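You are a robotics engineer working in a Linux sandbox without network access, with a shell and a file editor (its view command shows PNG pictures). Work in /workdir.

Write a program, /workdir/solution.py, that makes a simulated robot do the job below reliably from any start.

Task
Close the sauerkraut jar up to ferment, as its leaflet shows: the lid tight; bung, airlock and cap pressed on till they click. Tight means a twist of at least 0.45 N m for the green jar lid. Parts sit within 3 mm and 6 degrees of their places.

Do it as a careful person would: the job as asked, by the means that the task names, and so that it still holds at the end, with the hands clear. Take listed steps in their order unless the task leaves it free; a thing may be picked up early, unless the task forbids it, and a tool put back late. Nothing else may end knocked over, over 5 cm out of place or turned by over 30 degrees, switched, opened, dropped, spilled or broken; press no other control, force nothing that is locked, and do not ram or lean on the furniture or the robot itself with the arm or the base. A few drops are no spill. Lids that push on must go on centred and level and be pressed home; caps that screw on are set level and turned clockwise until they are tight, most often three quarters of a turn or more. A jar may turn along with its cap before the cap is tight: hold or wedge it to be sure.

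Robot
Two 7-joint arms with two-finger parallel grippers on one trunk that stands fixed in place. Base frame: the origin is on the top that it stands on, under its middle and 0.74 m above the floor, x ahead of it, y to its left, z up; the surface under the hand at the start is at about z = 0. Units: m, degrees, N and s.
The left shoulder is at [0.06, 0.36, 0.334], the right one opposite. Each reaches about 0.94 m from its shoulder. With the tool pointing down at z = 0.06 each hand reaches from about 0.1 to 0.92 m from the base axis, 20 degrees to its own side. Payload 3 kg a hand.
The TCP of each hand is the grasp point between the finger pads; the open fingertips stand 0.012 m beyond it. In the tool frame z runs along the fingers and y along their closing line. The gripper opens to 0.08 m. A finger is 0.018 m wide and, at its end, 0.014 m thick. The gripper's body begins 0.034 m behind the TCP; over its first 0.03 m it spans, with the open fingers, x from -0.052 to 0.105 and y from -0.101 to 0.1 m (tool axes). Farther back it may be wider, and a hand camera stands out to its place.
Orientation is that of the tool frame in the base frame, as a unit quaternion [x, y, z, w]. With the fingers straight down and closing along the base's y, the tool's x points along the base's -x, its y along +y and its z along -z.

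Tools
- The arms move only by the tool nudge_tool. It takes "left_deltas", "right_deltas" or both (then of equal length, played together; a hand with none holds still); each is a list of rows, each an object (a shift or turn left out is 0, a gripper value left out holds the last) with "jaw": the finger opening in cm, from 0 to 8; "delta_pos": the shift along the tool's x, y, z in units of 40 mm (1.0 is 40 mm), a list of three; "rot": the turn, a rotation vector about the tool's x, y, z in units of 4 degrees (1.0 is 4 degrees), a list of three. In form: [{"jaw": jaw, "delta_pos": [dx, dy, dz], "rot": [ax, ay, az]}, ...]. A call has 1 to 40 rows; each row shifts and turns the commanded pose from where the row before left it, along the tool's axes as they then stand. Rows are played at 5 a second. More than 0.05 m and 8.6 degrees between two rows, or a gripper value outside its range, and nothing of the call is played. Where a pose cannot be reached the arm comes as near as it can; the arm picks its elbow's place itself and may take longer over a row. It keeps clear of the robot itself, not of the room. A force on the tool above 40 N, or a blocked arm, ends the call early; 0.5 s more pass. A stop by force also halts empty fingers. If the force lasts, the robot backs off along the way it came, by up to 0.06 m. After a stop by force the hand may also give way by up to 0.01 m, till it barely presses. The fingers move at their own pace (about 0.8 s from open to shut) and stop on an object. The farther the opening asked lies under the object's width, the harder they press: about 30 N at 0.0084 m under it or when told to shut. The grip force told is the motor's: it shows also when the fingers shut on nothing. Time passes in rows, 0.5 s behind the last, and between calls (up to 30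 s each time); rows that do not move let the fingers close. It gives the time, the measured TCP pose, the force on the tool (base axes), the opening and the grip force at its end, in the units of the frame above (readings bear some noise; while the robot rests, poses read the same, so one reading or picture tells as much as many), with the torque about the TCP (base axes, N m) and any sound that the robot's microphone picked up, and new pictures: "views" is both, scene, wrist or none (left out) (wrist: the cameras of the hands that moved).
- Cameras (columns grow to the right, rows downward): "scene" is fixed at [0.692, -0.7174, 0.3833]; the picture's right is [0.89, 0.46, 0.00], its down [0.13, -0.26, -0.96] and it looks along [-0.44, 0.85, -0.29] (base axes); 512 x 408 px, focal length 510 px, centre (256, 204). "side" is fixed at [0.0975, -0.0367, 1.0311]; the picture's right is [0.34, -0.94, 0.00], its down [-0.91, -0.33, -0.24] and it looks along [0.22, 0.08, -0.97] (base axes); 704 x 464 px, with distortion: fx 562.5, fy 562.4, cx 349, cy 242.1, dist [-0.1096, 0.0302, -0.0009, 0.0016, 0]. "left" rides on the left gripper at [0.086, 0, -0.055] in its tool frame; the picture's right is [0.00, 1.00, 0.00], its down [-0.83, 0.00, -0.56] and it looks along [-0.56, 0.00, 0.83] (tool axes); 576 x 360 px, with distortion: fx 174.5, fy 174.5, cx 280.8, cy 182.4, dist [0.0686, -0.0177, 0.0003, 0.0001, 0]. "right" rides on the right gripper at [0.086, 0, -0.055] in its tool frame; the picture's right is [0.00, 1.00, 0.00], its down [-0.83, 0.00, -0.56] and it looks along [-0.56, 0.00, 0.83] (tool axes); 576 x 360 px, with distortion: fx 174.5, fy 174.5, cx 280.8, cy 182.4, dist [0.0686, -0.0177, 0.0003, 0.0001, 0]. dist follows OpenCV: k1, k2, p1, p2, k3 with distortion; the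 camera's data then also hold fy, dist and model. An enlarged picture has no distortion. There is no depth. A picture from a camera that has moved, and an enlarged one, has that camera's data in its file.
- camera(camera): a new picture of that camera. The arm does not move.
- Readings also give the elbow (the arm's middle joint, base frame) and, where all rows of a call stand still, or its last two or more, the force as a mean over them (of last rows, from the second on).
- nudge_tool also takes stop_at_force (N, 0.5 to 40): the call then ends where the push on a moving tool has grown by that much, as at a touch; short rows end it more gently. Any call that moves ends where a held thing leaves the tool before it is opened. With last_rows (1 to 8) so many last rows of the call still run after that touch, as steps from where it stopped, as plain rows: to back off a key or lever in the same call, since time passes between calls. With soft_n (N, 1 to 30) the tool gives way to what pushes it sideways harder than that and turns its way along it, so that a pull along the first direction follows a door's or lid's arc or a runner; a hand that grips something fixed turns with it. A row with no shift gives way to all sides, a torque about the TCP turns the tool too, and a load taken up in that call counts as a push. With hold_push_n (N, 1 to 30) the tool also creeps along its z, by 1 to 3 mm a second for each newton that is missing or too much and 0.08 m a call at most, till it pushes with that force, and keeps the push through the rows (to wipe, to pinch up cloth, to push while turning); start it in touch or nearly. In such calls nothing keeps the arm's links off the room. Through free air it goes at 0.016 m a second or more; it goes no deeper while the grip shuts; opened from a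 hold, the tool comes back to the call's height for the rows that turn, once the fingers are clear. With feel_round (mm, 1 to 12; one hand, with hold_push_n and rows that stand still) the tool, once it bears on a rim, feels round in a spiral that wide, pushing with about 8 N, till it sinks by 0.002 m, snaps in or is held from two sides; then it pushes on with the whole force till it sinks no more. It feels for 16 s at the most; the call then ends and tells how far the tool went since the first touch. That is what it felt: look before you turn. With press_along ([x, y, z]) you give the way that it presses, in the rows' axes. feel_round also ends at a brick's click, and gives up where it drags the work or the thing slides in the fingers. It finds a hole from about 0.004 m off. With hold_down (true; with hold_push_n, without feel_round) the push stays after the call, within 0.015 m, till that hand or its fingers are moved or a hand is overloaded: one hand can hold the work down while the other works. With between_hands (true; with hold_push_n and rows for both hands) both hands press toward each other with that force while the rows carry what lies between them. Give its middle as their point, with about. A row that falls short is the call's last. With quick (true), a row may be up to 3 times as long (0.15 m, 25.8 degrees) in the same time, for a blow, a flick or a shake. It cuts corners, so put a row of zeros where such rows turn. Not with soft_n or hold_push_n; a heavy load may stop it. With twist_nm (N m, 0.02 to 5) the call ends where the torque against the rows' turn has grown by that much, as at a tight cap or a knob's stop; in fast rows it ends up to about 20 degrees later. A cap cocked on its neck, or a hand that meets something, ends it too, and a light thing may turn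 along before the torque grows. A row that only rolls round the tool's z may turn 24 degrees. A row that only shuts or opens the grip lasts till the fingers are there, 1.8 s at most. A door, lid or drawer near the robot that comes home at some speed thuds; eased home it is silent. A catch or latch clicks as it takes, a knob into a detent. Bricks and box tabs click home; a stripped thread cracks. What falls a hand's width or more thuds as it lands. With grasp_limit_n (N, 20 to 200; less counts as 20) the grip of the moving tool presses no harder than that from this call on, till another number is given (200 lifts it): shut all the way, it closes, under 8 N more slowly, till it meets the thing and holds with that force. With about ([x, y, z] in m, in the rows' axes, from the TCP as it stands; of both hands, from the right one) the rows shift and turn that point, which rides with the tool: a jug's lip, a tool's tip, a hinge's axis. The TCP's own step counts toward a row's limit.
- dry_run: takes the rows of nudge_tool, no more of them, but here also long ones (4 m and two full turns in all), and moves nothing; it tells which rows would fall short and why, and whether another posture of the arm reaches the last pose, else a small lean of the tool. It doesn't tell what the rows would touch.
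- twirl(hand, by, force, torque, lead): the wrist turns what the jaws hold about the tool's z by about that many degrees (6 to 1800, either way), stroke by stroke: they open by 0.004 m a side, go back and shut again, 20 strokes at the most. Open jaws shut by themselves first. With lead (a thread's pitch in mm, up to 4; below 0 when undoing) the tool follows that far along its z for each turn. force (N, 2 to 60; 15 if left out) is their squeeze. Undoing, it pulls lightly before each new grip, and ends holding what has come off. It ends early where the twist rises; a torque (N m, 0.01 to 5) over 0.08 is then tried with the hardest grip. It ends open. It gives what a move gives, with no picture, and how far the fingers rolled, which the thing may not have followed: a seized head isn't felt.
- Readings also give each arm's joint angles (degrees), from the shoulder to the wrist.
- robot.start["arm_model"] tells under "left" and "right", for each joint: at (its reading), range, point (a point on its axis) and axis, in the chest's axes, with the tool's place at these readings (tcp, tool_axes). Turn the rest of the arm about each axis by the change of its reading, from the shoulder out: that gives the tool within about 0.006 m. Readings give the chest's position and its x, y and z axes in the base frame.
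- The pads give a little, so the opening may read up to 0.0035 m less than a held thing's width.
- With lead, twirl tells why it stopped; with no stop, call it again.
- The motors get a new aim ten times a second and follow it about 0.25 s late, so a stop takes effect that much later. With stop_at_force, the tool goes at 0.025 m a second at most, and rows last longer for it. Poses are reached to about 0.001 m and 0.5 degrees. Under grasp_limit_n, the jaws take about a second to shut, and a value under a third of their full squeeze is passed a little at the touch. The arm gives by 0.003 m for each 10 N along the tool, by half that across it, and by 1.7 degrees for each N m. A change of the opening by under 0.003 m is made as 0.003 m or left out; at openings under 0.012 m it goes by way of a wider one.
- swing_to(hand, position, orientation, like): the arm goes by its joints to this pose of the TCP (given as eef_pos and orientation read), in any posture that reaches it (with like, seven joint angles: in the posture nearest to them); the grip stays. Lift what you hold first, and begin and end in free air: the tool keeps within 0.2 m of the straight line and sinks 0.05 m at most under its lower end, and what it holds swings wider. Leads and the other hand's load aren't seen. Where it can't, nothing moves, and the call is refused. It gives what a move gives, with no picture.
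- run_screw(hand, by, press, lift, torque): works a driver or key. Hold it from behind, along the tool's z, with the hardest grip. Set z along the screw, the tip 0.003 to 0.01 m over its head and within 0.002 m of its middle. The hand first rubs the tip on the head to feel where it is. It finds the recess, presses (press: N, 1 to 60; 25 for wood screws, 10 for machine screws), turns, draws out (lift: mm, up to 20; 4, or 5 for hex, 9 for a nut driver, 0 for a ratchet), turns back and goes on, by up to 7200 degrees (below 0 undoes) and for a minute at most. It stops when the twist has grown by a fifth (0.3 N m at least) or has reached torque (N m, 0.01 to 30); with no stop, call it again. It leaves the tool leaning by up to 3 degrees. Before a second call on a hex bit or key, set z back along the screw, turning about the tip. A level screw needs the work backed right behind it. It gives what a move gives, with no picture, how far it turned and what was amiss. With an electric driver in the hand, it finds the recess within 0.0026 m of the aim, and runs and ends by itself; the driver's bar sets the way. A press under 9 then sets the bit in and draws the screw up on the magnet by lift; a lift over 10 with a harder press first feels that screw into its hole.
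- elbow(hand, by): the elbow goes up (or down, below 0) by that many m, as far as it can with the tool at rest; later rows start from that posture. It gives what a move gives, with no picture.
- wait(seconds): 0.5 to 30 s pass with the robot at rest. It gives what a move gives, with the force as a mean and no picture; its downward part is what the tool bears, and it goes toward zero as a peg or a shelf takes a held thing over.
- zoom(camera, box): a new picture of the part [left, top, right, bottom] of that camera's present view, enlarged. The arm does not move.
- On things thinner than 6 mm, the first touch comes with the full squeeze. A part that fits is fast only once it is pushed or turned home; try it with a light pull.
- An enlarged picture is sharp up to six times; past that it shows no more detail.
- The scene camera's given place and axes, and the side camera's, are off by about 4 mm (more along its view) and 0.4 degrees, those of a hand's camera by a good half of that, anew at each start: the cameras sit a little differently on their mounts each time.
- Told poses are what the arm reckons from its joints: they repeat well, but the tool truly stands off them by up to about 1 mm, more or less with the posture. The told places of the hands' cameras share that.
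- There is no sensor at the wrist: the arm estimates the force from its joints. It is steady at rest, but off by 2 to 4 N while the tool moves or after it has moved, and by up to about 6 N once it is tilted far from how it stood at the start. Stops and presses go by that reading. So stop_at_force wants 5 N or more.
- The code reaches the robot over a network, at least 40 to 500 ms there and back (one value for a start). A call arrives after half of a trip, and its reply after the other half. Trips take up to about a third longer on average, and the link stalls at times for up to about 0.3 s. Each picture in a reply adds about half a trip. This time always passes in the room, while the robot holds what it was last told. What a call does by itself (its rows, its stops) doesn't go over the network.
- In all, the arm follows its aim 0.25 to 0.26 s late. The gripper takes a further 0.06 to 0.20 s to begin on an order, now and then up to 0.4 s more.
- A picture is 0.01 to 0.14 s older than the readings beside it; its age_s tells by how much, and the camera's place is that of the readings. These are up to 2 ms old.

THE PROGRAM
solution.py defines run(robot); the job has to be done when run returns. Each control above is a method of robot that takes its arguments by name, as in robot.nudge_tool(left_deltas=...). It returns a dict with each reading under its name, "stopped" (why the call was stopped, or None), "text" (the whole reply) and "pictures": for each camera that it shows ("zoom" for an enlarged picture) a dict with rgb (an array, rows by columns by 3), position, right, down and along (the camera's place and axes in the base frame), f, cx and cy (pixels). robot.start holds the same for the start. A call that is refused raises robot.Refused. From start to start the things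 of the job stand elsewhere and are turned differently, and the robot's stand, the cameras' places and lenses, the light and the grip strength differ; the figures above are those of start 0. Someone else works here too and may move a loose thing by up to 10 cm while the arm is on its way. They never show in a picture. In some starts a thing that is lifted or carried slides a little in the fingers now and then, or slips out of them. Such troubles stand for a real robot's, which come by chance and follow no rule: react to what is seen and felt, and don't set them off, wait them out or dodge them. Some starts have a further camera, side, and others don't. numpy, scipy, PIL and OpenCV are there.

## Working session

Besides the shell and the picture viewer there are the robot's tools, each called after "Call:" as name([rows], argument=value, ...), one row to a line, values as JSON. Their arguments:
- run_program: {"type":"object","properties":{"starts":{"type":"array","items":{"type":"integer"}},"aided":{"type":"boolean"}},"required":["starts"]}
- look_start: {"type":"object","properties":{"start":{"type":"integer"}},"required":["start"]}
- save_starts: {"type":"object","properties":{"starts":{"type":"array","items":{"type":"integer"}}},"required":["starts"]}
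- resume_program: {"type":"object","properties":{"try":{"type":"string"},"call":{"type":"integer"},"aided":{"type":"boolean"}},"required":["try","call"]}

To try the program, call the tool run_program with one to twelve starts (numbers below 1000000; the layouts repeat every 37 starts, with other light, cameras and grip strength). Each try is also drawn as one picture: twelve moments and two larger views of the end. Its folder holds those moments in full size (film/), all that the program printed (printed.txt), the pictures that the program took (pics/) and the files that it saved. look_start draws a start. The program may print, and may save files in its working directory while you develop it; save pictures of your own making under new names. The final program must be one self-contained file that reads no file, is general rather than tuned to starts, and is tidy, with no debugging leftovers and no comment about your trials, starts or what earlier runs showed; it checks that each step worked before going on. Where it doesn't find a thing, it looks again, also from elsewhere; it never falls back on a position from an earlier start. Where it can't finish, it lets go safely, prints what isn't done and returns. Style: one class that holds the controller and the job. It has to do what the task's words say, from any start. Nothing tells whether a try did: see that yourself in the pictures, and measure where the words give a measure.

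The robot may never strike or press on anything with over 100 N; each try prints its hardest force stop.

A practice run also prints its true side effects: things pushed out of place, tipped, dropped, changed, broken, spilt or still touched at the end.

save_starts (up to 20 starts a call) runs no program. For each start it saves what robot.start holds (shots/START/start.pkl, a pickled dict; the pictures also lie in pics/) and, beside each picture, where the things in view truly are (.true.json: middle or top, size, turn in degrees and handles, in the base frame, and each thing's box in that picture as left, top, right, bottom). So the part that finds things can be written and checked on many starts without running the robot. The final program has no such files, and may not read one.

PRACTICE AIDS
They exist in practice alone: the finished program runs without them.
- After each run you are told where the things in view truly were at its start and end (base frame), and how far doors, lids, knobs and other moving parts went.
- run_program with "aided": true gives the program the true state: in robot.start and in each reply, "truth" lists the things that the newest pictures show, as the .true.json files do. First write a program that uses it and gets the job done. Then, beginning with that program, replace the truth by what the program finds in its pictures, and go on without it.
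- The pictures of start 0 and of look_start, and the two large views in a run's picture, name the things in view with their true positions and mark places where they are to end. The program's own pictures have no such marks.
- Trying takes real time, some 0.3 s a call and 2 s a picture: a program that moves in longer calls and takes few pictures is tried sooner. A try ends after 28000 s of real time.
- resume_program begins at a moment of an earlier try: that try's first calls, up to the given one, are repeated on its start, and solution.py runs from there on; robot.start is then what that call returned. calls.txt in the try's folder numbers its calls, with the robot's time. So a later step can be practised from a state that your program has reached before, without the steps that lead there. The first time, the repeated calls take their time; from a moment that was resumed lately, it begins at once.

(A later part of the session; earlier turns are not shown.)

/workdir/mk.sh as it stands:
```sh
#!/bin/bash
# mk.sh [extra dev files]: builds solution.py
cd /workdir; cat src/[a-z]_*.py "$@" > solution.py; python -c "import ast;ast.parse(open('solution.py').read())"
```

```bash
cd /workdir && ./mk.sh && wc -l solution.py && awk 'length>100' solution.py | head && python -m pyflakes solution.py 2>&1 | head; cat solution.py | head -420
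```

```text
1641 solution.py
python3.13: No module named pyflakes
"""Closes a sauerkraut jar up to ferment, in the order that its leaflet shows.

The things are found with the hand cameras, by fitting their known shapes to the edges in the
pictures. Grips and arm postures are chosen against a model of all that stands on the table.
Poses are 4 x 4 matrices in the base frame; a part's z axis points up when it is in its place.
Lengths are in metres, except in the tables of shapes (mm); angles are in degrees.
"""
from types import SimpleNamespace

import cv2
import numpy as np
from scipy.sparse.csgraph import dijkstra
from scipy.spatial import ConvexHull
from scipy.spatial.distance import cdist
from scipy.spatial.transform import Rotation

X, Y, Z = np.eye(3)


def unit(vector):
    return vector / (np.linalg.norm(vector, axis=-1, keepdims=True) + 1e-12)


def shift(offset):
    """The pose, or stack of poses, that shifts by offset."""
    offset = np.asarray(offset, float)
    pose = np.tile(np.eye(4), offset.shape[:-1] + (1, 1))
    pose[..., :3, 3] = offset
    return pose


def turn(axis, degrees):
    """The pose, or stack of poses, that turns about axis."""
    vector = np.radians(np.asarray(degrees, float))[..., None] * axis
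    pose = shift(np.zeros_like(vector))
    pose[..., :3, :3] = Rotation.from_rotvec(vector.reshape(-1, 3)).as_matrix().reshape(
        vector.shape + (3,))
    return pose


def turn_of(pose):
    """A pose's rotation vector in degrees."""
    return Rotation.from_matrix(pose[..., :3, :3]).as_rotvec(degrees=True)


def angle_between(first, second):
    return np.degrees(np.arccos(np.clip((unit(first) * unit(second)).sum(-1), -1, 1)))


def swivel(first, second):
    """The smallest turn that takes one direction to another."""
    return turn(unit(np.cross(first, second) + 1e-9 * X), angle_between(first, second))


def carry(pose, points):
    """Points given in a pose's frame, in the frame that the pose is given in."""
    return points @ np.swapaxes(pose[..., :3, :3], -1, -2) + pose[..., None, :3, 3]


def local(pose, points):
    return (points - pose[:3, 3]) @ np.linalg.inv(pose[:3, :3]).T


def grid(*values):
    """All combinations of the values, as one flat array for each."""
    return [column.ravel() for column in np.meshgrid(*values, indexing='ij')]


def beads(start, end, count):
    """A row of spheres (x, y, z, radius) in mm."""
    return list(np.linspace(start, end, count))


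# The arms.
HANDS = ('left', 'right')
OTHER = {'left': 'right', 'right': 'left'}
SHOULDER = {'left': np.array([0.06, 0.36, 0.334]), 'right': np.array([0.06, -0.36, 0.334])}
JOINT_SIGN = {'left': np.array([-1, 1, -1, -1, -1, -1, -1]),
              'right': np.array([1, 1, 1, -1, 1, -1, 1])}
JOINT_ZERO = np.array([0, 0, 0, 0, 0, 180, 0])
JOINT_LOW = np.array([-164, -99, -164, 6, -164, -33, -209])
JOINT_HIGH = np.array([164, 99, 164, 174, 164, 179, 119])
ROLL_RANGE = np.array([JOINT_LOW[6] + 12, JOINT_HIGH[6] - 12])
EASY_POSTURE = np.array([25, 0, 0, 130, 0, 55, -45])
EASY_RANGE = np.array([120, 90, 90, 150, 110, 110, 250])
PARKED = np.array([-65, -20, 0, 135, 0, 65, -45])
UPPER_ARM, FOREARM, ELBOW_OFFSET, WRIST_OFFSET, TOOL_LENGTH = 0.316, 0.384, 0.0825, 0.088, 0.207
LINKS = [shift(X * across) @ turn(X, twist) @ shift(Z * along) for across, twist, along in (
    (0, 0, 0), (0, -90, 0), (0, 90, UPPER_ARM), (ELBOW_OFFSET, 90, 0),
    (-ELBOW_OFFSET, -90, FOREARM), (0, 90, 0), (WRIST_OFFSET, 90, 0))]
FLANGE = shift(Z * TOOL_LENGTH) @ turn(Z, 180)
POINTING_DOWN = turn(Y, 180)
LIGHT_GRIP, FULL_GRIP = 20, 200
CAMERA = shift([0.086, 0, -0.055]) @ turn(Y, -34.17) @ turn(Z, 90)

# The robot as spheres (x, y, z, radius). A finger is given from its pad's face.
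FINGER = np.array(
    [(x, y, z, 2) for x in (-7, 0, 7) for y in (2, 12) for z in (10, 3, -4)]
    + [(0, 12, -14, 10), (0, 16, -26, 11)]) / 1000
PALM = np.array(
    beads((0, -84, -56, 25), (0, 84, -56, 25), 9) + beads((0, -74, -86, 35), (0, 74, -86, 35), 6)
    + [(-39, 0, -54, 21), (-39, 0, -70, 21), (93, 0, -66, 25), (70, 0, -78, 15), (50, 0, -87, 15),
       (0, 0, -125, 50), (0, 0, -160, 52), (48, 48, -125, 26), (48, -48, -125, 26)]) / 1000
LIMBS = {link: np.array(spheres) / 1000 for link, spheres in {
    2: beads((0, 0, -190, 70), (0, 0, -70, 70), 3) + [(82, 45, 0, 70), (82, -45, 0, 70)],
    4: beads((0, 0, -300, 72), (0, 0, -210, 72), 2) + beads((0, 65, -150, 50), (0, 75, -70, 45), 2)
    + [(0, 55, 0, 70)],
    5: [(0, 0, 0, 65), (88, 30, 0, 62), (88, -10, 0, 60)]}.items()}
COLUMN = np.array(
    beads((0, 0, -190, 135), (0, 0, -70, 105), 3)
    + [(0, 0, 0, 135), (-10, 0, -290, 120), (-80, 0, -290, 120)]) / 1000
BULGES, BULGE_RADIUS = np.outer([0.075, -0.075], Z), 0.125
MAST = np.array(
    beads((10, 0, 100, 45), (-150, 0, 860, 45), 16) + beads((-70, 0, 90, 60), (70, 0, 90, 60), 3)
    + [(0, 0, 30, 60)]) / 1000
# Corners of a finger's dark pad, and the boxes of a finger and the palm that hide a camera's view.
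PAD = [(9, 9.4, 9.1), (9, 8.8, -5.7), (-9, 8.2, -5.5), (9, 2, 9.1), (9, 2, -5.7), (-9, 2, -5.5)]
BLINDS = [((-10, 10), (-1.5, 15), (-6, 13)), ((-11.5, 11.5), (7, 28), (-22, -5)),
          ((-11.5, 11.5), (11, 28), (-40, -20)), ((-24, 24), (-50, 100), (-45, -33))]


def arm_frames(hand, joints):
    """The frames of the seven joints and of the tool, for each row of joint angles."""
    frame, frames = shift(SHOULDER[hand]), []
    for link, angle in zip(LINKS, (np.atleast_2d(joints) * JOINT_SIGN[hand] + JOINT_ZERO).T):
        frame = frame @ link @ turn(Z, angle)
        frames.append(frame)
    return np.stack(frames + [frame @ FLANGE], 1)


def arm_postures(hand, tools, last_joint):
    """The four postures that reach each tool pose with the last joint as given; else nan."""
    def dot(first, second):
        return (first * second).sum(-1, keepdims=True)

    q7 = np.radians(last_joint * JOINT_SIGN[hand][6])[..., None]
    x7, y7, z7 = -tools[..., :3, 0], -tools[..., :3, 1], tools[..., :3, 2]
    x6 = np.cos(q7) * x7 - np.sin(q7) * y7
    span = SHOULDER[hand] - tools[..., :3, 3] + TOOL_LENGTH * z7 + WRIST_OFFSET * x6
    upper, fore = np.hypot(UPPER_ARM, ELBOW_OFFSET), np.hypot(FOREARM, ELBOW_OFFSET)
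    postures = []
    with np.errstate(invalid='ignore', divide='ignore'):
        q4 = (np.arccos((upper ** 2 + fore ** 2 - dot(span, span)) / (2 * upper * fore)) - np.pi
              - np.arctan2(ELBOW_OFFSET, UPPER_ARM) - np.arctan2(ELBOW_OFFSET, FOREARM))
        across = ELBOW_OFFSET * (1 - np.cos(q4)) - UPPER_ARM * np.sin(q4)
        along = ELBOW_OFFSET * np.sin(q4) - UPPER_ARM * np.cos(q4) - FOREARM
        a, b = dot(span, x6), -dot(span, z7)
        for wrist in (1, -1):
            q6 = np.arctan2(a, b) + wrist * np.arccos(along / np.hypot(a, b))
            q6 = (q6 + 0.5) % (2 * np.pi) - 0.5
            z5, x5 = np.sin(q6) * x6 - np.cos(q6) * z7, np.cos(q6) * x6 + np.sin(q6) * z7
            x4 = (span - along * z5) / across
            z4 = np.cross(x4, z5)
            q5 = np.arctan2(-dot(x5, z4), dot(x5, x4))
            x3, z3 = np.cos(q4) * x4 - np.sin(q4) * z5, np.sin(q4) * x4 + np.cos(q4) * z5
            for side in (1, -1):
                q1 = np.arctan2(side * z3[..., 1:2], side * z3[..., :1])
                q2 = side * np.arccos(np.clip(z3[..., 2:], -1, 1))
                q3 = np.arctan2(-side * z4[..., 2:], -side * x3[..., 2:])
                postures.append(np.concatenate(np.broadcast_arrays(q1, q2, q3, q4, q5, q6, q7), -1))
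    return (np.degrees(np.stack(postures, -2)) - JOINT_ZERO) * JOINT_SIGN[hand]


def follow(hand, joints, tools):
    """The postures that reach the tool poses from these with the least motion, and the misses."""
    for _ in range(5):
        frames = arm_frames(hand, joints)
        axes = frames[:, :7, :3, 2] * JOINT_SIGN[hand][:, None]
        effects = np.dstack([np.cross(axes, frames[:, 7:, :3, 3] - frames[:, :7, :3, 3]), axes / 5])
        miss = np.c_[tools[:, :3, 3] - frames[:, 7, :3, 3],
                     np.radians(turn_of(tools @ np.linalg.inv(frames[:, 7]))) / 5]
        gram = np.swapaxes(effects, 1, 2) @ effects + 1e-4 * np.eye(6)
        joints = joints + np.degrees(effects @ np.linalg.solve(gram, miss[..., None]))[..., 0]
    return joints, np.linalg.norm(miss, axis=1)


def strain(joints):
    """What speaks against a posture: joints near their ends, or far from their easy angles."""
    spare = np.minimum(joints - JOINT_LOW, JOINT_HIGH - joints)
    costs = (4 / np.maximum(spare, 1) + ((joints - EASY_POSTURE) / EASY_RANGE) ** 2).sum(-1)
    return np.where(spare.min(-1) > 3, costs, np.inf)


def way_out(tools):
    """The way nearest to straight up in which open fingers slide off what lies between them."""
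    across = tools[..., :3, 1]
    return unit(Z - across * across[..., 2:] * (np.abs(across[..., 2:]) < 0.8))


def hand_spheres(opening):
    finger = FINGER + [0, opening / 2, 0, 0]
    return np.vstack([finger, finger * [1, -1, 1, 1], PALM])


def arm_spheres(frames):
    """Middles and radii of the spheres that make up an arm, from the upper arm to the palm."""
    links = {**LIMBS, 7: PALM}
    middles = [carry(frames[:, link], spheres[:, :3]) for link, spheres in links.items()]
    return np.concatenate(middles, 1), np.vstack(list(links.values()))[:, 3]


# The things. A colour is told against the table's wood, as logarithms of the brightness and of
# red and blue over green.
CELL, RIM = 0.00025, 0.012
WOOD, DARK_WOOD = (0, 0, 0), (-0.43, 0.04, 0.15)
PAPER, GLARE = (0.32, -0.17, 0.31), (0.8, -0.2, 0.38)
TONES = np.array([[1 / 3, 1 / 3, 1 / 3], [1, -1, 0], [0, -1, 1]])
BOARD = 0.009


def ring(radii, height, count=16):
    """Points on level circles, the circles along the last but one axis."""
    radii, height = np.broadcast_arrays(np.atleast_1d(radii), height)
    return carry(turn(Z, np.arange(count) * 360 / count), np.c_[radii, 0 * radii, height])


def turned(colour, profile, coloured=None, bulk=0.5):
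    """A solid of revolution from its (radius, height) profile, and that of its coloured part.

    bulk tells at what share of its height it seems to have its middle."""
    profile, coloured = np.array(profile) / 1000, np.array(coloured or profile) / 1000
    (bore, _), (radius, height) = profile.min(0), profile.max(0)
    mask = np.zeros((int((height + 2 * RIM) / CELL), int((radius + RIM) / CELL)), np.uint8)
    cv2.fillPoly(mask, [np.int32((profile + [0, RIM]) / CELL * 16)], 1, shift=4)
    outside, inside = (cv2.distanceTransform(part, cv2.DIST_L2, 5) for part in (1 - mask, mask))
    hull = ConvexHull(np.vstack([profile, profile * [-1, 1]]) - [0, height * bulk])
    rests = [(np.degrees(np.arctan2(abs(across), -along)), -offset)
             for (across, along, offset), ends in zip(hull.equations, hull.points[hull.simplices])
             if across > -1e-6 and np.linalg.norm(ends[0] - ends[1]) > 0.009]
    rests.sort(key=lambda rest: (1 < rest[0] < 179, rest[0]))
    if radius > height:
        rests.append((np.degrees(np.arcsin(BOARD / radius)), height / 2))
    reach, level = np.hypot(radius, height / 2), height * 0.6
    return SimpleNamespace(
        colour=colour, profile=profile, coloured=coloured, radius=radius, height=height,
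        reach=reach, middle=Z * height * bulk, table=(outside - inside) * CELL, rests=rests,
        spacing=max((radius - bore) / 5, 0.003), yaws=[0],
        within=ring(bore + (radius - bore) * np.array([0.35, 0.7]), level).reshape(-1, 3),
        around=ring(reach + np.array([0.004, 0.01]), level).reshape(-1, 3))


def block(colour, face, planes, yaws):
    """A convex body: the corners of the face that shows, and its planes (normal, offset)."""
    face, planes = np.array(face) / 1000, np.array(planes, float)
    middle = face.mean(0)
    outline = np.linspace(face, np.roll(face, 1, 0), 6, endpoint=False).reshape(-1, 3) - middle
    return SimpleNamespace(
        colour=colour, face=face, reach=np.linalg.norm(face[0] - middle), middle=middle, table=None,
        normals=unit(planes[:, :3]), offsets=planes[:, 3] / 1000, spacing=0.012, yaws=yaws,
        within=middle + 0.86 * outline, around=middle + 1.14 * outline)


def board(half):
    face = [(half, half, 9), (-half, half, 9), (-half, -half, 9), (half, -half, 9)]
    planes = [(*normal, half) for normal in (X, -X, Y, -Y)] + [(*Z, 9)]
    return block(DARK_WOOD, face, planes, np.arange(0, 90, 6))


def distance(shape, points):
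    """How far points, given in a shape's frame, lie outside it."""
    if shape.table is None:
        return (points @ shape.normals.T - shape.offsets).max(-1)
    rows, columns = (points[..., 2] + RIM) / CELL, np.hypot(points[..., 0], points[..., 1]) / CELL
    row = np.clip(rows, 0, shape.table.shape[0] - 1)
    column = np.minimum(columns, shape.table.shape[1] - 1)
    near = shape.table[(row + 0.5).astype(int), (column + 0.5).astype(int)]
    return near + np.hypot(rows - row, columns - column) * CELL


SHAPES = {
    'leaflet': block(PAPER, [(-96.5, -210, 3), (-96.5, 210, 3), (55, 210, 265), (55, -210, 265)],
                     [(-262, 0, 151.5, 85), (*X, 97), (*Y, 210), (*-Y, 210), (*Z, 265)],
                     np.arange(-60, 61, 5)),
    'jar': turned((0.05, -0.18, -0.03), [
        (0, 0), (54, 0), (54, 89.4), (46, 98.6), (46, 118), (42, 118), (42, 98.6), (49.6, 89.4),
        (49.6, 79.5), (0, 79.5)], [(0, 56), (49.6, 56), (49.6, 79.5), (0, 79.5)]),
    'lid': turned((-0.3, -0.52, 0.08), [
        (47.5, 0), (50.4, 0), (50.4, 21.9), (23.6, 21.9), (23.6, 37), (8.8, 37), (8.8, 18),
        (47.5, 18)]),
    'seal': turned((-0.1, 0.43, -0.19), [
        (37.4, 0), (41.6, 0), (41.6, 7), (45.9, 7), (45.9, 12), (37.4, 12)]),
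    'guard': turned((0.52, -0.21, 0.33), [
        (0, 0), (39, 0), (39, 4), (6, 4), (6, 31), (3.5, 35), (0, 35)]),
    'weight': turned((0, -0.37, 0.5), [(6.9, 0), (34, 0), (34, 11), (13, 11), (13, 28), (6.9, 28)]),
    'cap': turned((-0.43, 0.7, 0.23), [(18.5, 0), (21, 0), (21, 13), (0, 13), (0, 10), (18.5, 10)]),
    'bell': turned((-0.1, -0.04, -0.72), [
        (8, 0), (10.5, 0), (10.5, 35), (0, 35), (0, 33), (8, 33)]),
    'bung': turned((-0.98, -0.15, 0.32), [
        (4.9, 0), (7.2, 0), (8.6, 2.7), (8.6, 13), (12.9, 13), (12.9, 25), (6, 25), (4.9, 23)]),
    'body': turned((0.22, -0.25, 0.4), [
        (0, 0), (3, 0), (4.3, 3), (4.3, 20), (11, 20), (18, 24.8), (18, 75), (15.5, 75), (15.5, 26),
        (0, 26)], bulk=0.65),
    'large board': board(125),
    'small board': board(80),
    'stand': turned(WOOD, [(4.8, 0), (20, 0), (20, 24), (4.8, 24)]),
}


def middle_of(name, pose):
    return carry(pose, SHAPES[name].middle[None])[..., 0, :]


def top_of(name, pose):
    """The middle of a round thing's upper end."""
    return pose[:3, 3] + pose[:3, 2] * SHAPES[name].height


def underside(name, pose):
    """The height of a round thing's lowest point."""
    return carry(pose, ring(*SHAPES[name].profile.T))[..., 2].min()


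def fitting(host, seat, loose, holds, grip, press_jaws=None):
    """How a part goes on, in mm.

    seat: the height of its foot over its host's foot when it is home.
    loose: how much higher it stands when the hand has set it on.
    holds: where it can be pinched, as (way off the axis, width, lowest level, highest level).
    grip: the most that the fingers may press it with, in N.
    press_jaws: for a push fit, the opening with which both fingertips stand on its top."""
    return SimpleNamespace(
        host=host, seat=seat / 1000, loose=loose / 1000, holds=np.array(holds) / 1000, grip=grip,
        press_jaws=press_jaws and press_jaws / 1000)


STEPS = {
    'guard': fitting('jar', 80, 0, [(0, 12, 6, 33)], FULL_GRIP),
    'weight': fitting('guard', 4, 0, [(0, 26, 12, 28), (0, 68, 0, 11)], FULL_GRIP),
    'seal': fitting('jar', 111, 5, [(41.6, 8.5, 4, 12), (-41.6, 8.5, 4, 12)], FULL_GRIP, 72),
    'lid': fitting('jar', 105, 7.5, [(0, 47.2, 22, 37)], FULL_GRIP),
    'bung': fitting('lid', 24, 10, [(0, 25.8, 13, 25), (0, 17.2, 2, 13)], LIGHT_GRIP, 4),
    'body': fitting('bung', 5, 8.5, [(0, 36, 26, 75)], LIGHT_GRIP, 20),
    'bell': fitting('body', 30, 19, [(0, 21, 0, 35)], LIGHT_GRIP),
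    'cap': fitting('body', 66, 1.5, [(0, 42, 0, 13)], LIGHT_GRIP, 12),
}
SPINS = turn(Z, np.arange(0, 360, 15))
BLIND = 0.35  # With the tool's x raised more than this, its camera does not see a seat below.
DROP = 0.015  # How far over the table a part that is laid down is lined up.
LID_JAWS = 0.072  # The opening with which the fingertips stand on the lid,
LID_TOUCH = 0.0325  # and the height of the TCP over the lid's foot when they do.
PITCH, THREAD = 0.005, 540  # The lid's thread: lead for each turn, and degrees to its end.
TIGHT = 0.45  # The twist, in N m, at which the lid is tight.
# Spots over which a hand takes its wide pictures, till all things are found.
LOOKOUTS = [('right', 0.38, -0.15), ('left', 0.34, 0.28), ('right', 0.3, 0.05),
            ('right', 0.3, -0.42), ('left', 0.3, 0.52), ('right', 0.55, -0.38),
            ('left', 0.55, 0.45), ('left', 0.45, 0), ('left', 0.14, 0.22), ('right', 0.14, -0.22)]


def grips_at(name, off_axis, width, low, high):
    """Tool poses, in a part's frame, at which the pads cover enough of a hold; tilts; costs."""
    shape = SHAPES[name]
    level, side, tilt = grid(np.arange(low - 0.008, high + 0.008, max((high - low) / 14, 0.001)),
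                             np.arange(-2, 3) * 0.003, np.arange(-165, 181, 15))
    grips = shift(np.c_[side, off_axis + 0 * side, level]) @ POINTING_DOWN @ turn(Y, tilt)
    line = carry(np.linalg.inv(grips), np.linspace([0, off_axis, low], [0, off_axis, high], 100))
    covered = (np.abs(line[..., ::2] - [0, 0.0035]) < 0.0085).all(-1).mean(1) * (high - low)
    spheres = hand_spheres(width + 0.002)
    gaps = distance(shape, carry(shift(Z * -0.001) @ grips, spheres[:, :3])) - spheres[:, 3]
    good = (gaps.min(1) > 0) & (covered > 0.007)
    costs = (0.006 / (np.maximum(covered, 0.007) - 0.004) + 80 * np.abs(side)
             + 4 * (tilt % 90 > 0) + 1.5 * (tilt > 20))
    return grips[good], tilt[good], costs[good]


def grips_on(name):
    """The width and the grips of each hold.

    A long part can also be taken by its ends, off its axis so that a pad bears on an open rim."""
    for hold in STEPS[name].holds:
        yield hold[1], *grips_at(name, *hold)
    shape, tilts = SHAPES[name], np.array([-90, 90])
    if shape.height > 1.5 * shape.radius:
        grips = shift(Z * shape.height / 2) @ turn(X, tilts) @ shift([-0.004, 0, -0.008])
        yield shape.height, grips, tilts, np.full(2, 8)


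# Pictures.
def project(view, points):
    """Pixels and depths of points."""
    points = local(view.eye, points)
    depth = np.maximum(points[..., 2], 0.005)
    return points[..., :2] / depth[..., None] * view.focal + view.centre, depth


def rays(view, pixels):
    flat = (pixels - view.centre) / view.focal
    return np.insert(flat, 2, 1, -1) @ view.eye[:3, :3].T


def sample(image, pixels):
    """An image's values at a table of pixels; zero outside it."""
    return cv2.remap(image, np.float32(pixels), None, cv2.INTER_LINEAR)


def likeness(view, wood, colour):
    """For each pixel, from -1 to 1: whether it has this colour rather than a background's."""
    def tones_of(rgb):
        logs = np.log((np.minimum(rgb, 255) + 10) / (wood + 10))
        return np.float32(logs @ TONES.T)

    def odds(typical):
        spread = 0.03 + 0.16 * np.abs(typical)
        spread = np.float32([0.2, *np.maximum(spread[1:], 0.7 * spread[1:].max())])
        usual = np.vstack([np.add(typical, np.outer([-0.3, 0, 0.3, 0.55], X)),
                           np.average([typical, GLARE], 0, (3, 1))])
        shown = tones_of((wood + 10) * np.exp(usual @ np.linalg.inv(TONES).T) - 10)
        return sum((1 + (((tones - tone) / spread) ** 2).sum(-1) / 6) ** -4 for tone in shown) / 2

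    tones = tones_of(shrink(view.rgb))
    backgrounds = {WOOD: 1, DARK_WOOD: 1, PAPER: shrink(view.paper)}
    rivals = sum(share * odds(rival) for rival, share in backgrounds.items() if rival != colour)
    like = 2 / (1 + (rivals + 0.04) / odds(colour)) - 1
    return cv2.resize(np.float32(like), view.free.shape[::-1]) * view.free


def shrink(image):
    return cv2.resize(image, None, fx=0.5, fy=0.5, interpolation=cv2.INTER_AREA)


def silhouette(view, shape, pose):
```

```bash
cd /workdir && cp solution.py solution_clean4.py && sed -n 420,860p solution.py
```

```text
def silhouette(view, shape, pose):
    """The pixels that a thing's colour covers."""
    if shape.table is None:
        patches = [project(view, carry(pose, shape.face))[0]]
    else:
        mesh = project(view, carry(pose, ring(*shape.coloured.T, 20)))[0]
        patches = np.stack([np.roll(mesh, corner, (0, 1))
                            for corner in ((0, 0), (0, 1), (1, 1), (1, 0))], 2).reshape(-1, 4, 2)
    mask = np.zeros(view.free.shape, np.uint8)
    for patch in np.int32(np.clip(patches, -9999, 9999)):
        cv2.fillConvexPoly(mask, patch, 1)
    return np.float32(mask)


def slide(view, clues, marks, middle, reach):
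    """How far to shift a thing, on its level, so that its marks lie best on a picture's clues."""
    pixel, depth = project(view, middle)
    pad = int(min(reach * view.focal / depth, 160) / 2) + 1
    sums = cv2.matchTemplate(np.pad(clues, ((pad, pad), (pad, pad), (0, 0))), marks, cv2.TM_CCORR)
    ray = rays(view, pixel + 2 * (np.array(cv2.minMaxLoc(sums)[3]) - pad))
    eye = view.eye[:3, 3]
    return sums.max(), shift(eye + ray * (middle - eye)[2] / min(ray[2], -0.05) - middle)


def edge_field(rgb):
    """Strength and direction of the colour edges, as a vector at twice the normal's angle."""
    smooth = cv2.GaussianBlur(rgb, (0, 0), 1.1)
    level = cv2.GaussianBlur(rgb.mean(-1), (0, 0), 6)[..., None] + 30
    gx, gy = (cv2.Sobel(smooth, -1, *order) / 8 / level for order in ((1, 0), (0, 1)))
    field = np.dstack([(gx * gx - gy * gy).sum(-1), 2 * (gx * gy).sum(-1)])
    return cv2.GaussianBlur(field, (0, 0), 0.8) / 0.015 ** 2


def edge_normals(view, points, tangents):
    """Pixels, depths and normals of edge points, and the normals at twice their angle."""
    pixels, depth = project(view, points)
    nx, ny = (unit(project(view, points + 1e-4 * tangents)[0] - pixels) @ [[0, 1], [-1, 0]]).T
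    return pixels, depth, np.c_[nx, ny], np.c_[nx * nx - ny * ny, 2 * nx * ny]


def nearest_edges(view, points, tangents, reach):
    """For points on a model's edges: the picture's edge within reach pixels across each.

    Gives the way in space in which each point is seen to be off, by how much in metres and in
    pixels, and how clear that edge is."""
    pixels, depth, normals, doubled = edge_normals(view, points, tangents)
    steps = np.arange(-reach - 1, reach + 2)
    field = sample(view.field, pixels[:, None] + steps[:, None] * normals[:, None])
    strength = np.sqrt(np.maximum((field * doubled[:, None]).sum(-1), 0))
    before, here, after = strength[:, :-2], strength[:, 1:-1], strength[:, 2:]
    clear = ((here >= before) & (here > after)) * here / (here + 1)
    best = np.arange(len(points)), (clear * np.exp(-(steps[1:-1] / reach) ** 2)).argmax(1)
    between = (after - before)[best] / np.maximum(2 * (2 * here - before - after)[best], 1e-6)
    offsets = steps[1:-1][best[1]] + np.clip(between, -0.5, 0.5)
    lean = -(normals * (pixels - view.centre)).sum(1) / view.focal
    ways = np.c_[normals, lean] @ view.eye[:3, :3].T
    return ways, offsets * depth / view.focal, offsets, clear[best]


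def wire_edges(segments, count=20):
    """Points and tangents along straight edges."""
    points = np.linspace(segments[:, 0], segments[:, 1], count + 2, axis=1)[:, 1:-1]
    return points.reshape(-1, 3), np.repeat(unit(segments[:, 1] - segments[:, 0]), count, 0)


def round_edges(shape, eye):
    """Points and tangents on the rims and flanks of a solid that are seen from eye."""
    spacing = max(shape.radius, shape.height / 2) / 12
    points, tangents = [], []
    for (r, z), (next_r, next_z) in zip(shape.profile, np.roll(shape.profile, -1, 0)):
        around = np.linspace(0, 2 * np.pi, int(2 * np.pi * r / spacing), endpoint=False)
        points.append(np.c_[r * np.cos(around), r * np.sin(around), z + 0 * around])
        tangents.append(np.c_[-np.sin(around), np.cos(around), 0 * around])
        if next_z > z:
            graze = (r + (next_r - r) / (next_z - z) * (eye[2] - z)) / (np.hypot(*eye[:2]) + 1e-9)
            for side in (1, -1) if abs(graze) < 1 else ():
                around = np.arctan2(eye[1], eye[0]) + side * np.arccos(graze)
                ends = np.outer([r, next_r], [np.cos(around), np.sin(around), 0])
                ends[:, 2] = z, next_z
                flank = wire_edges(ends[None], int(np.hypot(next_r - r, next_z - z) / spacing))
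                points.append(flank[0])
                tangents.append(flank[1])
    points, tangents = np.vstack(points), np.vstack(tangents)
    steps = np.linspace(0.15, 1, 45) ** 2 * np.hypot(2 * shape.radius, shape.height)
    sights = points[:, None] + steps[:, None] * unit(eye - points)[:, None]
    seen = distance(shape, sights).min(1) > -1.2 * CELL
    return points[seen], tangents[seen]


def pad_edges(opening):
    """The edges of the dark finger pads that a hand's own camera sees."""
    corners = np.array(PAD) / 1000 + opening / 2 * Y
    one = corners[[[0, 1], [1, 2], [0, 3], [1, 4], [2, 5]]]
    return wire_edges(np.vstack([one, one * [1, -1, 1]]), 12)


def fit_edges(view, edges, guess, middle, slack, reaches, axes=np.eye(3)):
    """Moves a model from its guessed pose till its edges lie on the picture's.

    edges(pose) gives the points and tangents that show. slack tells how far the model's middle
    may be off along the axes, and how far it may be turned about them. Gives the pose, and how
    well the picture bears out each point."""
    pose, frame = guess, np.kron(np.eye(2), axes.T)
    stiffness = frame.T @ np.diag(np.r_[slack[:3], np.radians(slack[3:])] ** -2.0) @ frame
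    for reach in reaches:
        points, tangents = edges(pose)
        if len(points) < 12:
            return pose, np.zeros(1)
        for _ in range(3):
            pivot = carry(pose, middle[None])[0]
            strayed = np.r_[pivot - carry(guess, middle[None])[0],
                            np.radians(turn_of(pose @ np.linalg.inv(guess)))]
            ways, misses, offsets, clear = nearest_edges(view, points, tangents, reach)
            rows = np.c_[ways, np.cross(points - pivot, ways)]
            pixel = np.linalg.norm(pivot - view.eye[:3, 3]) / view.focal
            step = np.zeros(6)
            for _ in range(3):
                left = (misses - rows @ step) / pixel / max(reach / 2.5, 0.8)
                weights = clear / (1 + left ** 2) ** 2 * 60 / len(points) / (pixel ** 2 + 1e-4 ** 2)
                step = np.linalg.solve(rows.T * weights @ rows + stiffness,
                                       rows.T * weights @ misses - stiffness @ strayed)
            rotation = turn(unit(step[3:]), np.degrees(np.linalg.norm(step[3:])))
            move = shift(pivot + step[:3]) @ rotation @ shift(-pivot)
            pose, points, tangents = move @ pose, carry(move, points), tangents @ move[:3, :3].T
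    offsets, clear = nearest_edges(view, points, tangents, 2)[2:]
    return pose, np.minimum(clear * 2, 1) * np.exp(-(offsets / 2) ** 2)


class Fermenter:
    """The controller and the job."""

    class Trouble(Exception):
        """A step did not work."""

    def __init__(self, robot):
        self.robot = robot
        self.reading = robot.start
        self.lens = dict(robot.start['pictures'])
        self.camera = {hand: CAMERA for hand in HANDS}
        self.wood = {}
        self.poses = {}
        self.stack = []
        self.load = None
        self.hand = None
        self.shunned = {hand: [] for hand in HANDS}
        self.unseen_height = 0.27
        self.settled = True
        self.clicked = False
        self.thread_left = THREAD
        self.random = np.random.default_rng(0)

    # ----- Readings and plain moves -----

    def call(self, control, **arguments):
        self.reading = getattr(self.robot, control)(**arguments)
        self.settled = control == 'wait'
        self.clicked |= any(sound in self.reading['text'] for sound in ('snap', 'click'))
        if self.load and not self.holds(self.load.hand, self.load.width):
            self.lose_load()
        return self.reading

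    def holds(self, hand, width):
        """Whether the fingers press on something of about this width."""
        return (-0.012 < self.opening(hand) - width < 0.003 and self.opening(hand) > 0.003
                and self.reading[f'{hand}_grip_force'] > 3)

    def lose_load(self):
        """Notes that the load has fallen: onto its seat if it hung over it, else onto the table."""
        name, pose = self.load.name, self.placed()[self.load.name]
        if self.off_seat(name)[0] < 0.01:
            self.poses[name] = self.seat(name, STEPS[name].loose)
            self.stack.append(name)
        else:
            self.poses[name] = shift(Z * (BOARD / 2 - underside(name, pose))) @ pose
        self.load = None
        raise self.Trouble(f'the {name} has slipped out of the fingers')

    def tool(self, hand):
        pose = shift(self.reading[f'{hand}_eef_pos'])
        pose[:3, :3] = Rotation.from_quat(self.reading[f'{hand}_orientation']).as_matrix()
        return pose

    def joints(self, hand):
        return np.array(self.reading[f'{hand}_joint angles'])

    def opening(self, hand):
        return self.reading[f'{hand}_opening']

    def force(self, hand):
        return np.array(self.reading[f'{hand}_ft_force'])

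    def twist(self, hand):
        return self.reading[f'{hand}_torque'][2]

    def play(self, hand, rows, **options):
        """Plays rows till their end or a stop; tells whether they were stopped."""
        for first in range(0, len(rows), 40):
            if self.call('nudge_tool', **{f'{hand}_deltas': rows[first:first + 40]},
                         **options)['stopped']:
                return True
        return False

    def rows_to(self, hand, target, step):
        way = np.linalg.inv(self.tool(hand)) @ target
        offset, rotation = way[:3, 3], turn_of(way)
        count = int(max(np.linalg.norm(offset) / step, np.linalg.norm(rotation) / 6)) + 1
        turns = Rotation.from_rotvec(np.outer(np.arange(count), rotation / count), degrees=True)
        return [{'delta_pos': part.tolist(), 'rot': (rotation / count / 4).tolist()}
                for part in turns.inv().apply(offset / count / 0.04)]

    def glide(self, hand, target, step=0.015, **options):
        """Moves the tool along a straight line; tells whether it was stopped."""
        return self.play(hand, self.rows_to(hand, target, step), **options)

    def set_jaws(self, hand, opening, grip=FULL_GRIP):
        rows = [{'jaw': float(np.clip(opening * 100, 0, 8))}]
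        if self.play(hand, rows, grasp_limit_n=grip):
            self.play(hand, rows)

    def lift(self, hand, height):
        self.glide(hand, shift(way_out(self.tool(hand)) * height) @ self.tool(hand))

    def lean_on(self, hand, newtons, roll=0):
        """One small step toward a push of so many newtons straight down; tells if it was stopped.

        The arm sags outward under the load, which would tip the jar. So the step leans toward
        the shoulder, and gives way to what pushes it sideways. A roll follows the lid's thread."""
        force, tool = self.force(hand), self.tool(hand)
        inward = unit((SHOULDER[hand] - tool[:3, 3]) * [1, 1, 0])
        depth = np.clip((newtons - force[2]) * 0.00015, -0.003, 0.0025)
        step = depth * (0.2 * inward - Z) + force * [0.00006, 0.00006, 0] - PITCH * roll / 360 * Z
        row = {'delta_pos': (step @ tool[:3, :3] / 0.08).tolist(), 'rot': [0, 0, roll / 8]}
        return self.play(hand, [row, row])

    def bear_on(self, hand, newtons):
        """Pushes down in small steps till the push is that hard, or something clicks home."""
        for _ in range(20):
            if self.clicked or self.force(hand)[2] > newtons - 2 or self.lean_on(hand, newtons):
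                return

    def lift_off(self, hand):
        """Ends a push the way that it came, so that the jar is not drawn sideways, and lifts."""
        for _ in range(8):
            if self.force(hand)[2] < 7 or self.lean_on(hand, 0):
                break
        self.glide(hand, shift(Z * 0.008) @ self.tool(hand), 0.003)
        self.lift(hand, 0.04)
        self.set_jaws(hand, 0.08)

    # ----- Room to move in -----

    def gap(self, points, skip=()):
        """How far points are from the table and the things on it."""
        gap = points[..., 2] - self.unseen_height
        low = points[..., 2] < 0.4
        nearest, points = gap[low], points[low]
        for name, pose in self.poses.items():
            if name not in skip:
                nearest = np.minimum(nearest, distance(SHAPES[name], local(pose, points)))
        gap[low] = nearest
        return gap

    def hand_room(self, tools, opening, skip=()):
        spheres = hand_spheres(opening)
        return (self.gap(carry(tools, spheres[:, :3]), skip) - spheres[:, 3]).min(-1)

    def arm_room(self, hand, frames, other_joints=None, leeway=0):
        """How far an arm keeps from the things, the rest of the robot, its column and its shoulder.

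        A swing has to keep well away from the arm's own column; straight moves have some leeway."""
        def between(middles, radii, spheres):
            gaps = cdist(middles.reshape(-1, 3), spheres[:, :3]) - spheres[:, 3]
            return (gaps.min(1).reshape(len(middles), -1) - radii).min(1)

        middles, radii = arm_spheres(frames)
        other = OTHER[hand]
        if other_joints is None:
            other_joints = self.joints(other)
        other_frames = arm_frames(other, other_joints)
        other_middles, other_radii = arm_spheres(other_frames)
        fingers = hand_spheres(self.opening(other))[:-len(PALM)]
        others = np.vstack([MAST, COLUMN + [*SHOULDER[other], 0]]
                           + [np.c_[points, other_radii] for points in other_middles]
                           + [np.c_[carry(tool, fingers[:, :3]), fingers[:, 3]]
                              for tool in other_frames[:, 7]])
        limbs = slice(3, -len(PALM))
        bulges = carry(frames[:, 1], BULGES)
        shoulder = np.linalg.norm(bulges[:, :, None] - middles[:, None, 7:], axis=-1)
        return np.array([
            (self.gap(middles[:, limbs]) - radii[limbs]).min(1),
            between(middles, radii, others),
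            between(middles[:, 3:], radii[3:], COLUMN + [*SHOULDER[hand], -leeway]),
            (shoulder - BULGE_RADIUS + leeway - radii[7:]).min((1, 2))])

    def travel_room(self, hand, joints):
        """For each posture, the rooms of the arm, of the hand and of what it holds."""
        frames = arm_frames(hand, joints)
        rooms = [*self.arm_room(hand, frames), frames[:, 7, 2, 3] - 0.06,
                 self.hand_room(frames[:, 7], self.opening(hand))]
        if self.load and self.load.hand == hand:
            rings = ring(*SHAPES[self.load.name].profile.T)
            points = carry(frames[:, 7] @ self.load.pose, rings.reshape(-1, 3))
            rooms.append(self.gap(points).min(-1))
        return np.transpose(rooms)

    def best_posture(self, hand, tracks, costs, other_joints=None):
        """The cheapest of the tracks of tool poses that the arm can follow, clear of everything.

        Gives its cost, its index and the posture at its first pose."""
        index = np.flatnonzero(np.isfinite(costs))
        last_joint = np.arange(JOINT_LOW[6] + 9, JOINT_HIGH[6] - 6, 6.0)
        first = arm_postures(hand, tracks[index, :1], last_joint).reshape(-1, 7)
        index = np.repeat(index, 4 * len(last_joint))
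        costs = costs[index] + np.nan_to_num(np.abs(first - self.joints(hand)).max(1)) / 150
        costs += sum(3 * (np.abs(first - joints).max(1) < 25) for joints in self.shunned[hand])
        ranks = costs + strain(first)
        order = np.argsort(ranks)[:np.isfinite(ranks).sum()]
        for begin in range(0, min(len(order), 1500), 150):
            tried = order[begin:begin + 150]
            joints, worst = first[tried], 0
            for tools, leeway in zip(np.swapaxes(tracks[index[tried]], 0, 1), (0, 0.03)):
                joints, miss = follow(hand, joints, tools)
                room = self.arm_room(hand, arm_frames(hand, joints), other_joints, leeway).min(0)
                here = (strain(joints) + (np.abs(joints - first[tried]).max(1) / 60) ** 2
                        + 0.008 / (np.abs(room) + 0.004))
                worst = np.maximum(worst, np.where((room > 0) & (miss < 0.001), here, np.inf))
            totals = costs[tried] + worst
            if np.isfinite(totals).any():
                best = tried[totals.argmin()]
                return totals.min(), index[best], first[best]
        raise self.Trouble(f'the {hand} arm has no posture for this')

    def route(self, hand, goal):
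        """Postures between which the arm can swing clear of everything, the goal last.

        A room that is scant at one end may stay so near that end; the others have to be kept."""
        def spare(postures):
            margins = at_ends + 0.0002 * cdist(postures, [start, goal])[..., None]
            return (self.travel_room(hand, postures) - np.minimum(margins.min(1), 0.012)).min(1)

        start = self.joints(hand)
        at_ends = self.travel_room(hand, np.array([start, goal])) - 0.003
        stops = np.linspace(start, goal, 5)
        tools = shift(np.outer([0.04, 0.1, 0.2], Z))[:, None] @ arm_frames(hand, stops)[:, 7]
        raised = arm_postures(hand, tools, stops[:, 6])
        raised = np.vstack([raised[np.abs(raised - stops[:, None]).max(-1) < 70],
                            stops - [0, 20, 0, 0, 0, 0, 0]])
        for spread in (8, 20, 40, 30) if at_ends[1].min() > -0.003 else ():
            loose = np.repeat(np.vstack([stops, raised]), 3, 0)
            nodes = np.vstack([raised, loose + self.random.normal(0, spread, loose.shape)])
            nodes = nodes[((nodes > JOINT_LOW + 4) & (nodes < JOINT_HIGH - 8)).all(1)]
            nodes = np.vstack([start, goal, nodes[spare(nodes) > 0.01]])
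            lengths, free = cdist(nodes, nodes) + 30, set()
            for _ in range(150):
                before = dijkstra(lengths, indices=0, return_predecessors=True)[1]
                if before[1] < 0:
                    break
                path = [1]
                while path[0]:
                    path.insert(0, before[path[0]])
                for leg in sorted(set(zip(path, path[1:])) - free):
                    ends = nodes[list(leg)]
                    steps = np.linspace(*ends, int(np.ptp(ends, axis=0).max() / 2) + 2)
                    if spare(steps).min() < 0:
                        lengths[leg] = lengths[leg[::-1]] = 0
                        break
                    free.add(leg)
                else:
                    return nodes[path[1:]]
        self.shunned[hand].append(goal)
        raise self.Trouble(f'the {hand} arm has no free way')

    def swing(self, hand, goal):
        """Goes to a posture by the joints, in shorter legs where a long one is refused.

        No leg takes the tool far, or the robot might choose a way of its own for it."""
        stops, stride = list(self.route(hand, goal)), 70
        for _ in range(60):
            way = stops[0] - self.joints(hand)
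            path = arm_frames(hand, np.linspace(self.joints(hand), stops[0], 9))[:, 7, :3, 3]
            length = np.linalg.norm(np.diff(path, axis=0), axis=1).sum()
            legs = int(max(np.abs(way).max() / stride, length / 0.45)) + 1
            joints = self.joints(hand) + way / legs
            tool = arm_frames(hand, joints)[0, 7]
            try:
                self.call('swing_to', hand=hand, position=tool[:3, 3].tolist(),
                          orientation=Rotation.from_matrix(tool[:3, :3]).as_quat().tolist(),
                          like=joints.tolist())
            except self.robot.Refused:
                stride = np.abs(way / legs).max() / 2.2
                if stride < 4:
                    break
                continue
            if self.reading['stopped']:
                raise self.Trouble(self.reading['stopped'])
            there = np.allclose(self.tool(hand), arm_frames(hand, stops[0])[0, 7], atol=0.02)
            stops, stride = stops[legs == 1 or there:], min(1.5 * stride, 70)
            if not stops:
                return
        self.shunned[hand].append(goal)
        raise self.Trouble(f'the {hand} arm does not swing there')

    def park(self, hand):
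        if np.abs(self.joints(hand) - PARKED).max() > 10:
            self.swing(hand, PARKED)

    # ----- Pictures -----

    def eye(self, hand):
        return self.tool(hand) @ self.camera[hand]

    def picture(self, hand, middle, radius):
        """An enlarged picture of what lies within radius of a point."""
        if not self.settled:
            self.call('wait', seconds=0.5)
        lens, eye = self.lens[hand], self.eye(hand)
        size = np.array(lens['rgb'].shape[1::-1])
        points = local(eye, middle) + radius * np.array([X, -X, Y, -Y, Z, -Z])
        flat = np.clip(points[:, :2] / np.maximum(points[:, 2:], 0.01), -1.5, 1.5)
        bend = np.polyval([*lens['dist'][1::-1], 1], np.minimum((flat ** 2).sum(1), 2))
        pixels = np.clip(lens['f'] * flat * bend[:, None] + [lens['cx'], lens['cy']], 0, size)
        half = size / 2 * np.clip((np.ptp(pixels, axis=0) / size).max(), 1 / 6, 1)
        centre = np.clip((pixels.min(0) + pixels.max(0)) / 2, half, size - half)
        box = [int(round(value)) for value in (*(centre - half), *(centre + half))]
        shot = self.robot.zoom(camera=hand, box=box)['pictures']['zoom']
        return self.view(hand, shot)

    def stand_back(self, hand, middle, span, heights, headings, slants=(5, 22, 38), skip=()):
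        """Brings a camera to where it has a free view of a point from about this far."""
        heading, height, slant, far = grid(headings, heights, slants, (1, 1.3))
        sights = (shift(middle) @ turn(Z, heading) @ turn(Y, height - 90)
                  @ shift(np.outer(far * span, Z)))
        tools = sights @ POINTING_DOWN @ turn(Y, slant) @ shift(-CAMERA[:3, 3])
        line = middle + np.linspace(0.1, 0.8, 12)[:, None] * (sights[:, None, :3, 3] - middle)
        hidden = np.clip(1 - self.gap(line, skip).min(1) / 0.02, 0, 3)
        free = self.hand_room(tools, self.opening(hand)) > 0.02
        costs = np.where(free, 2 * hidden + 3 * far, np.inf)
        self.park(OTHER[hand])
        self.swing(hand, self.best_posture(hand, tools[:, None], costs)[2])

    def view(self, hand, shot):
```

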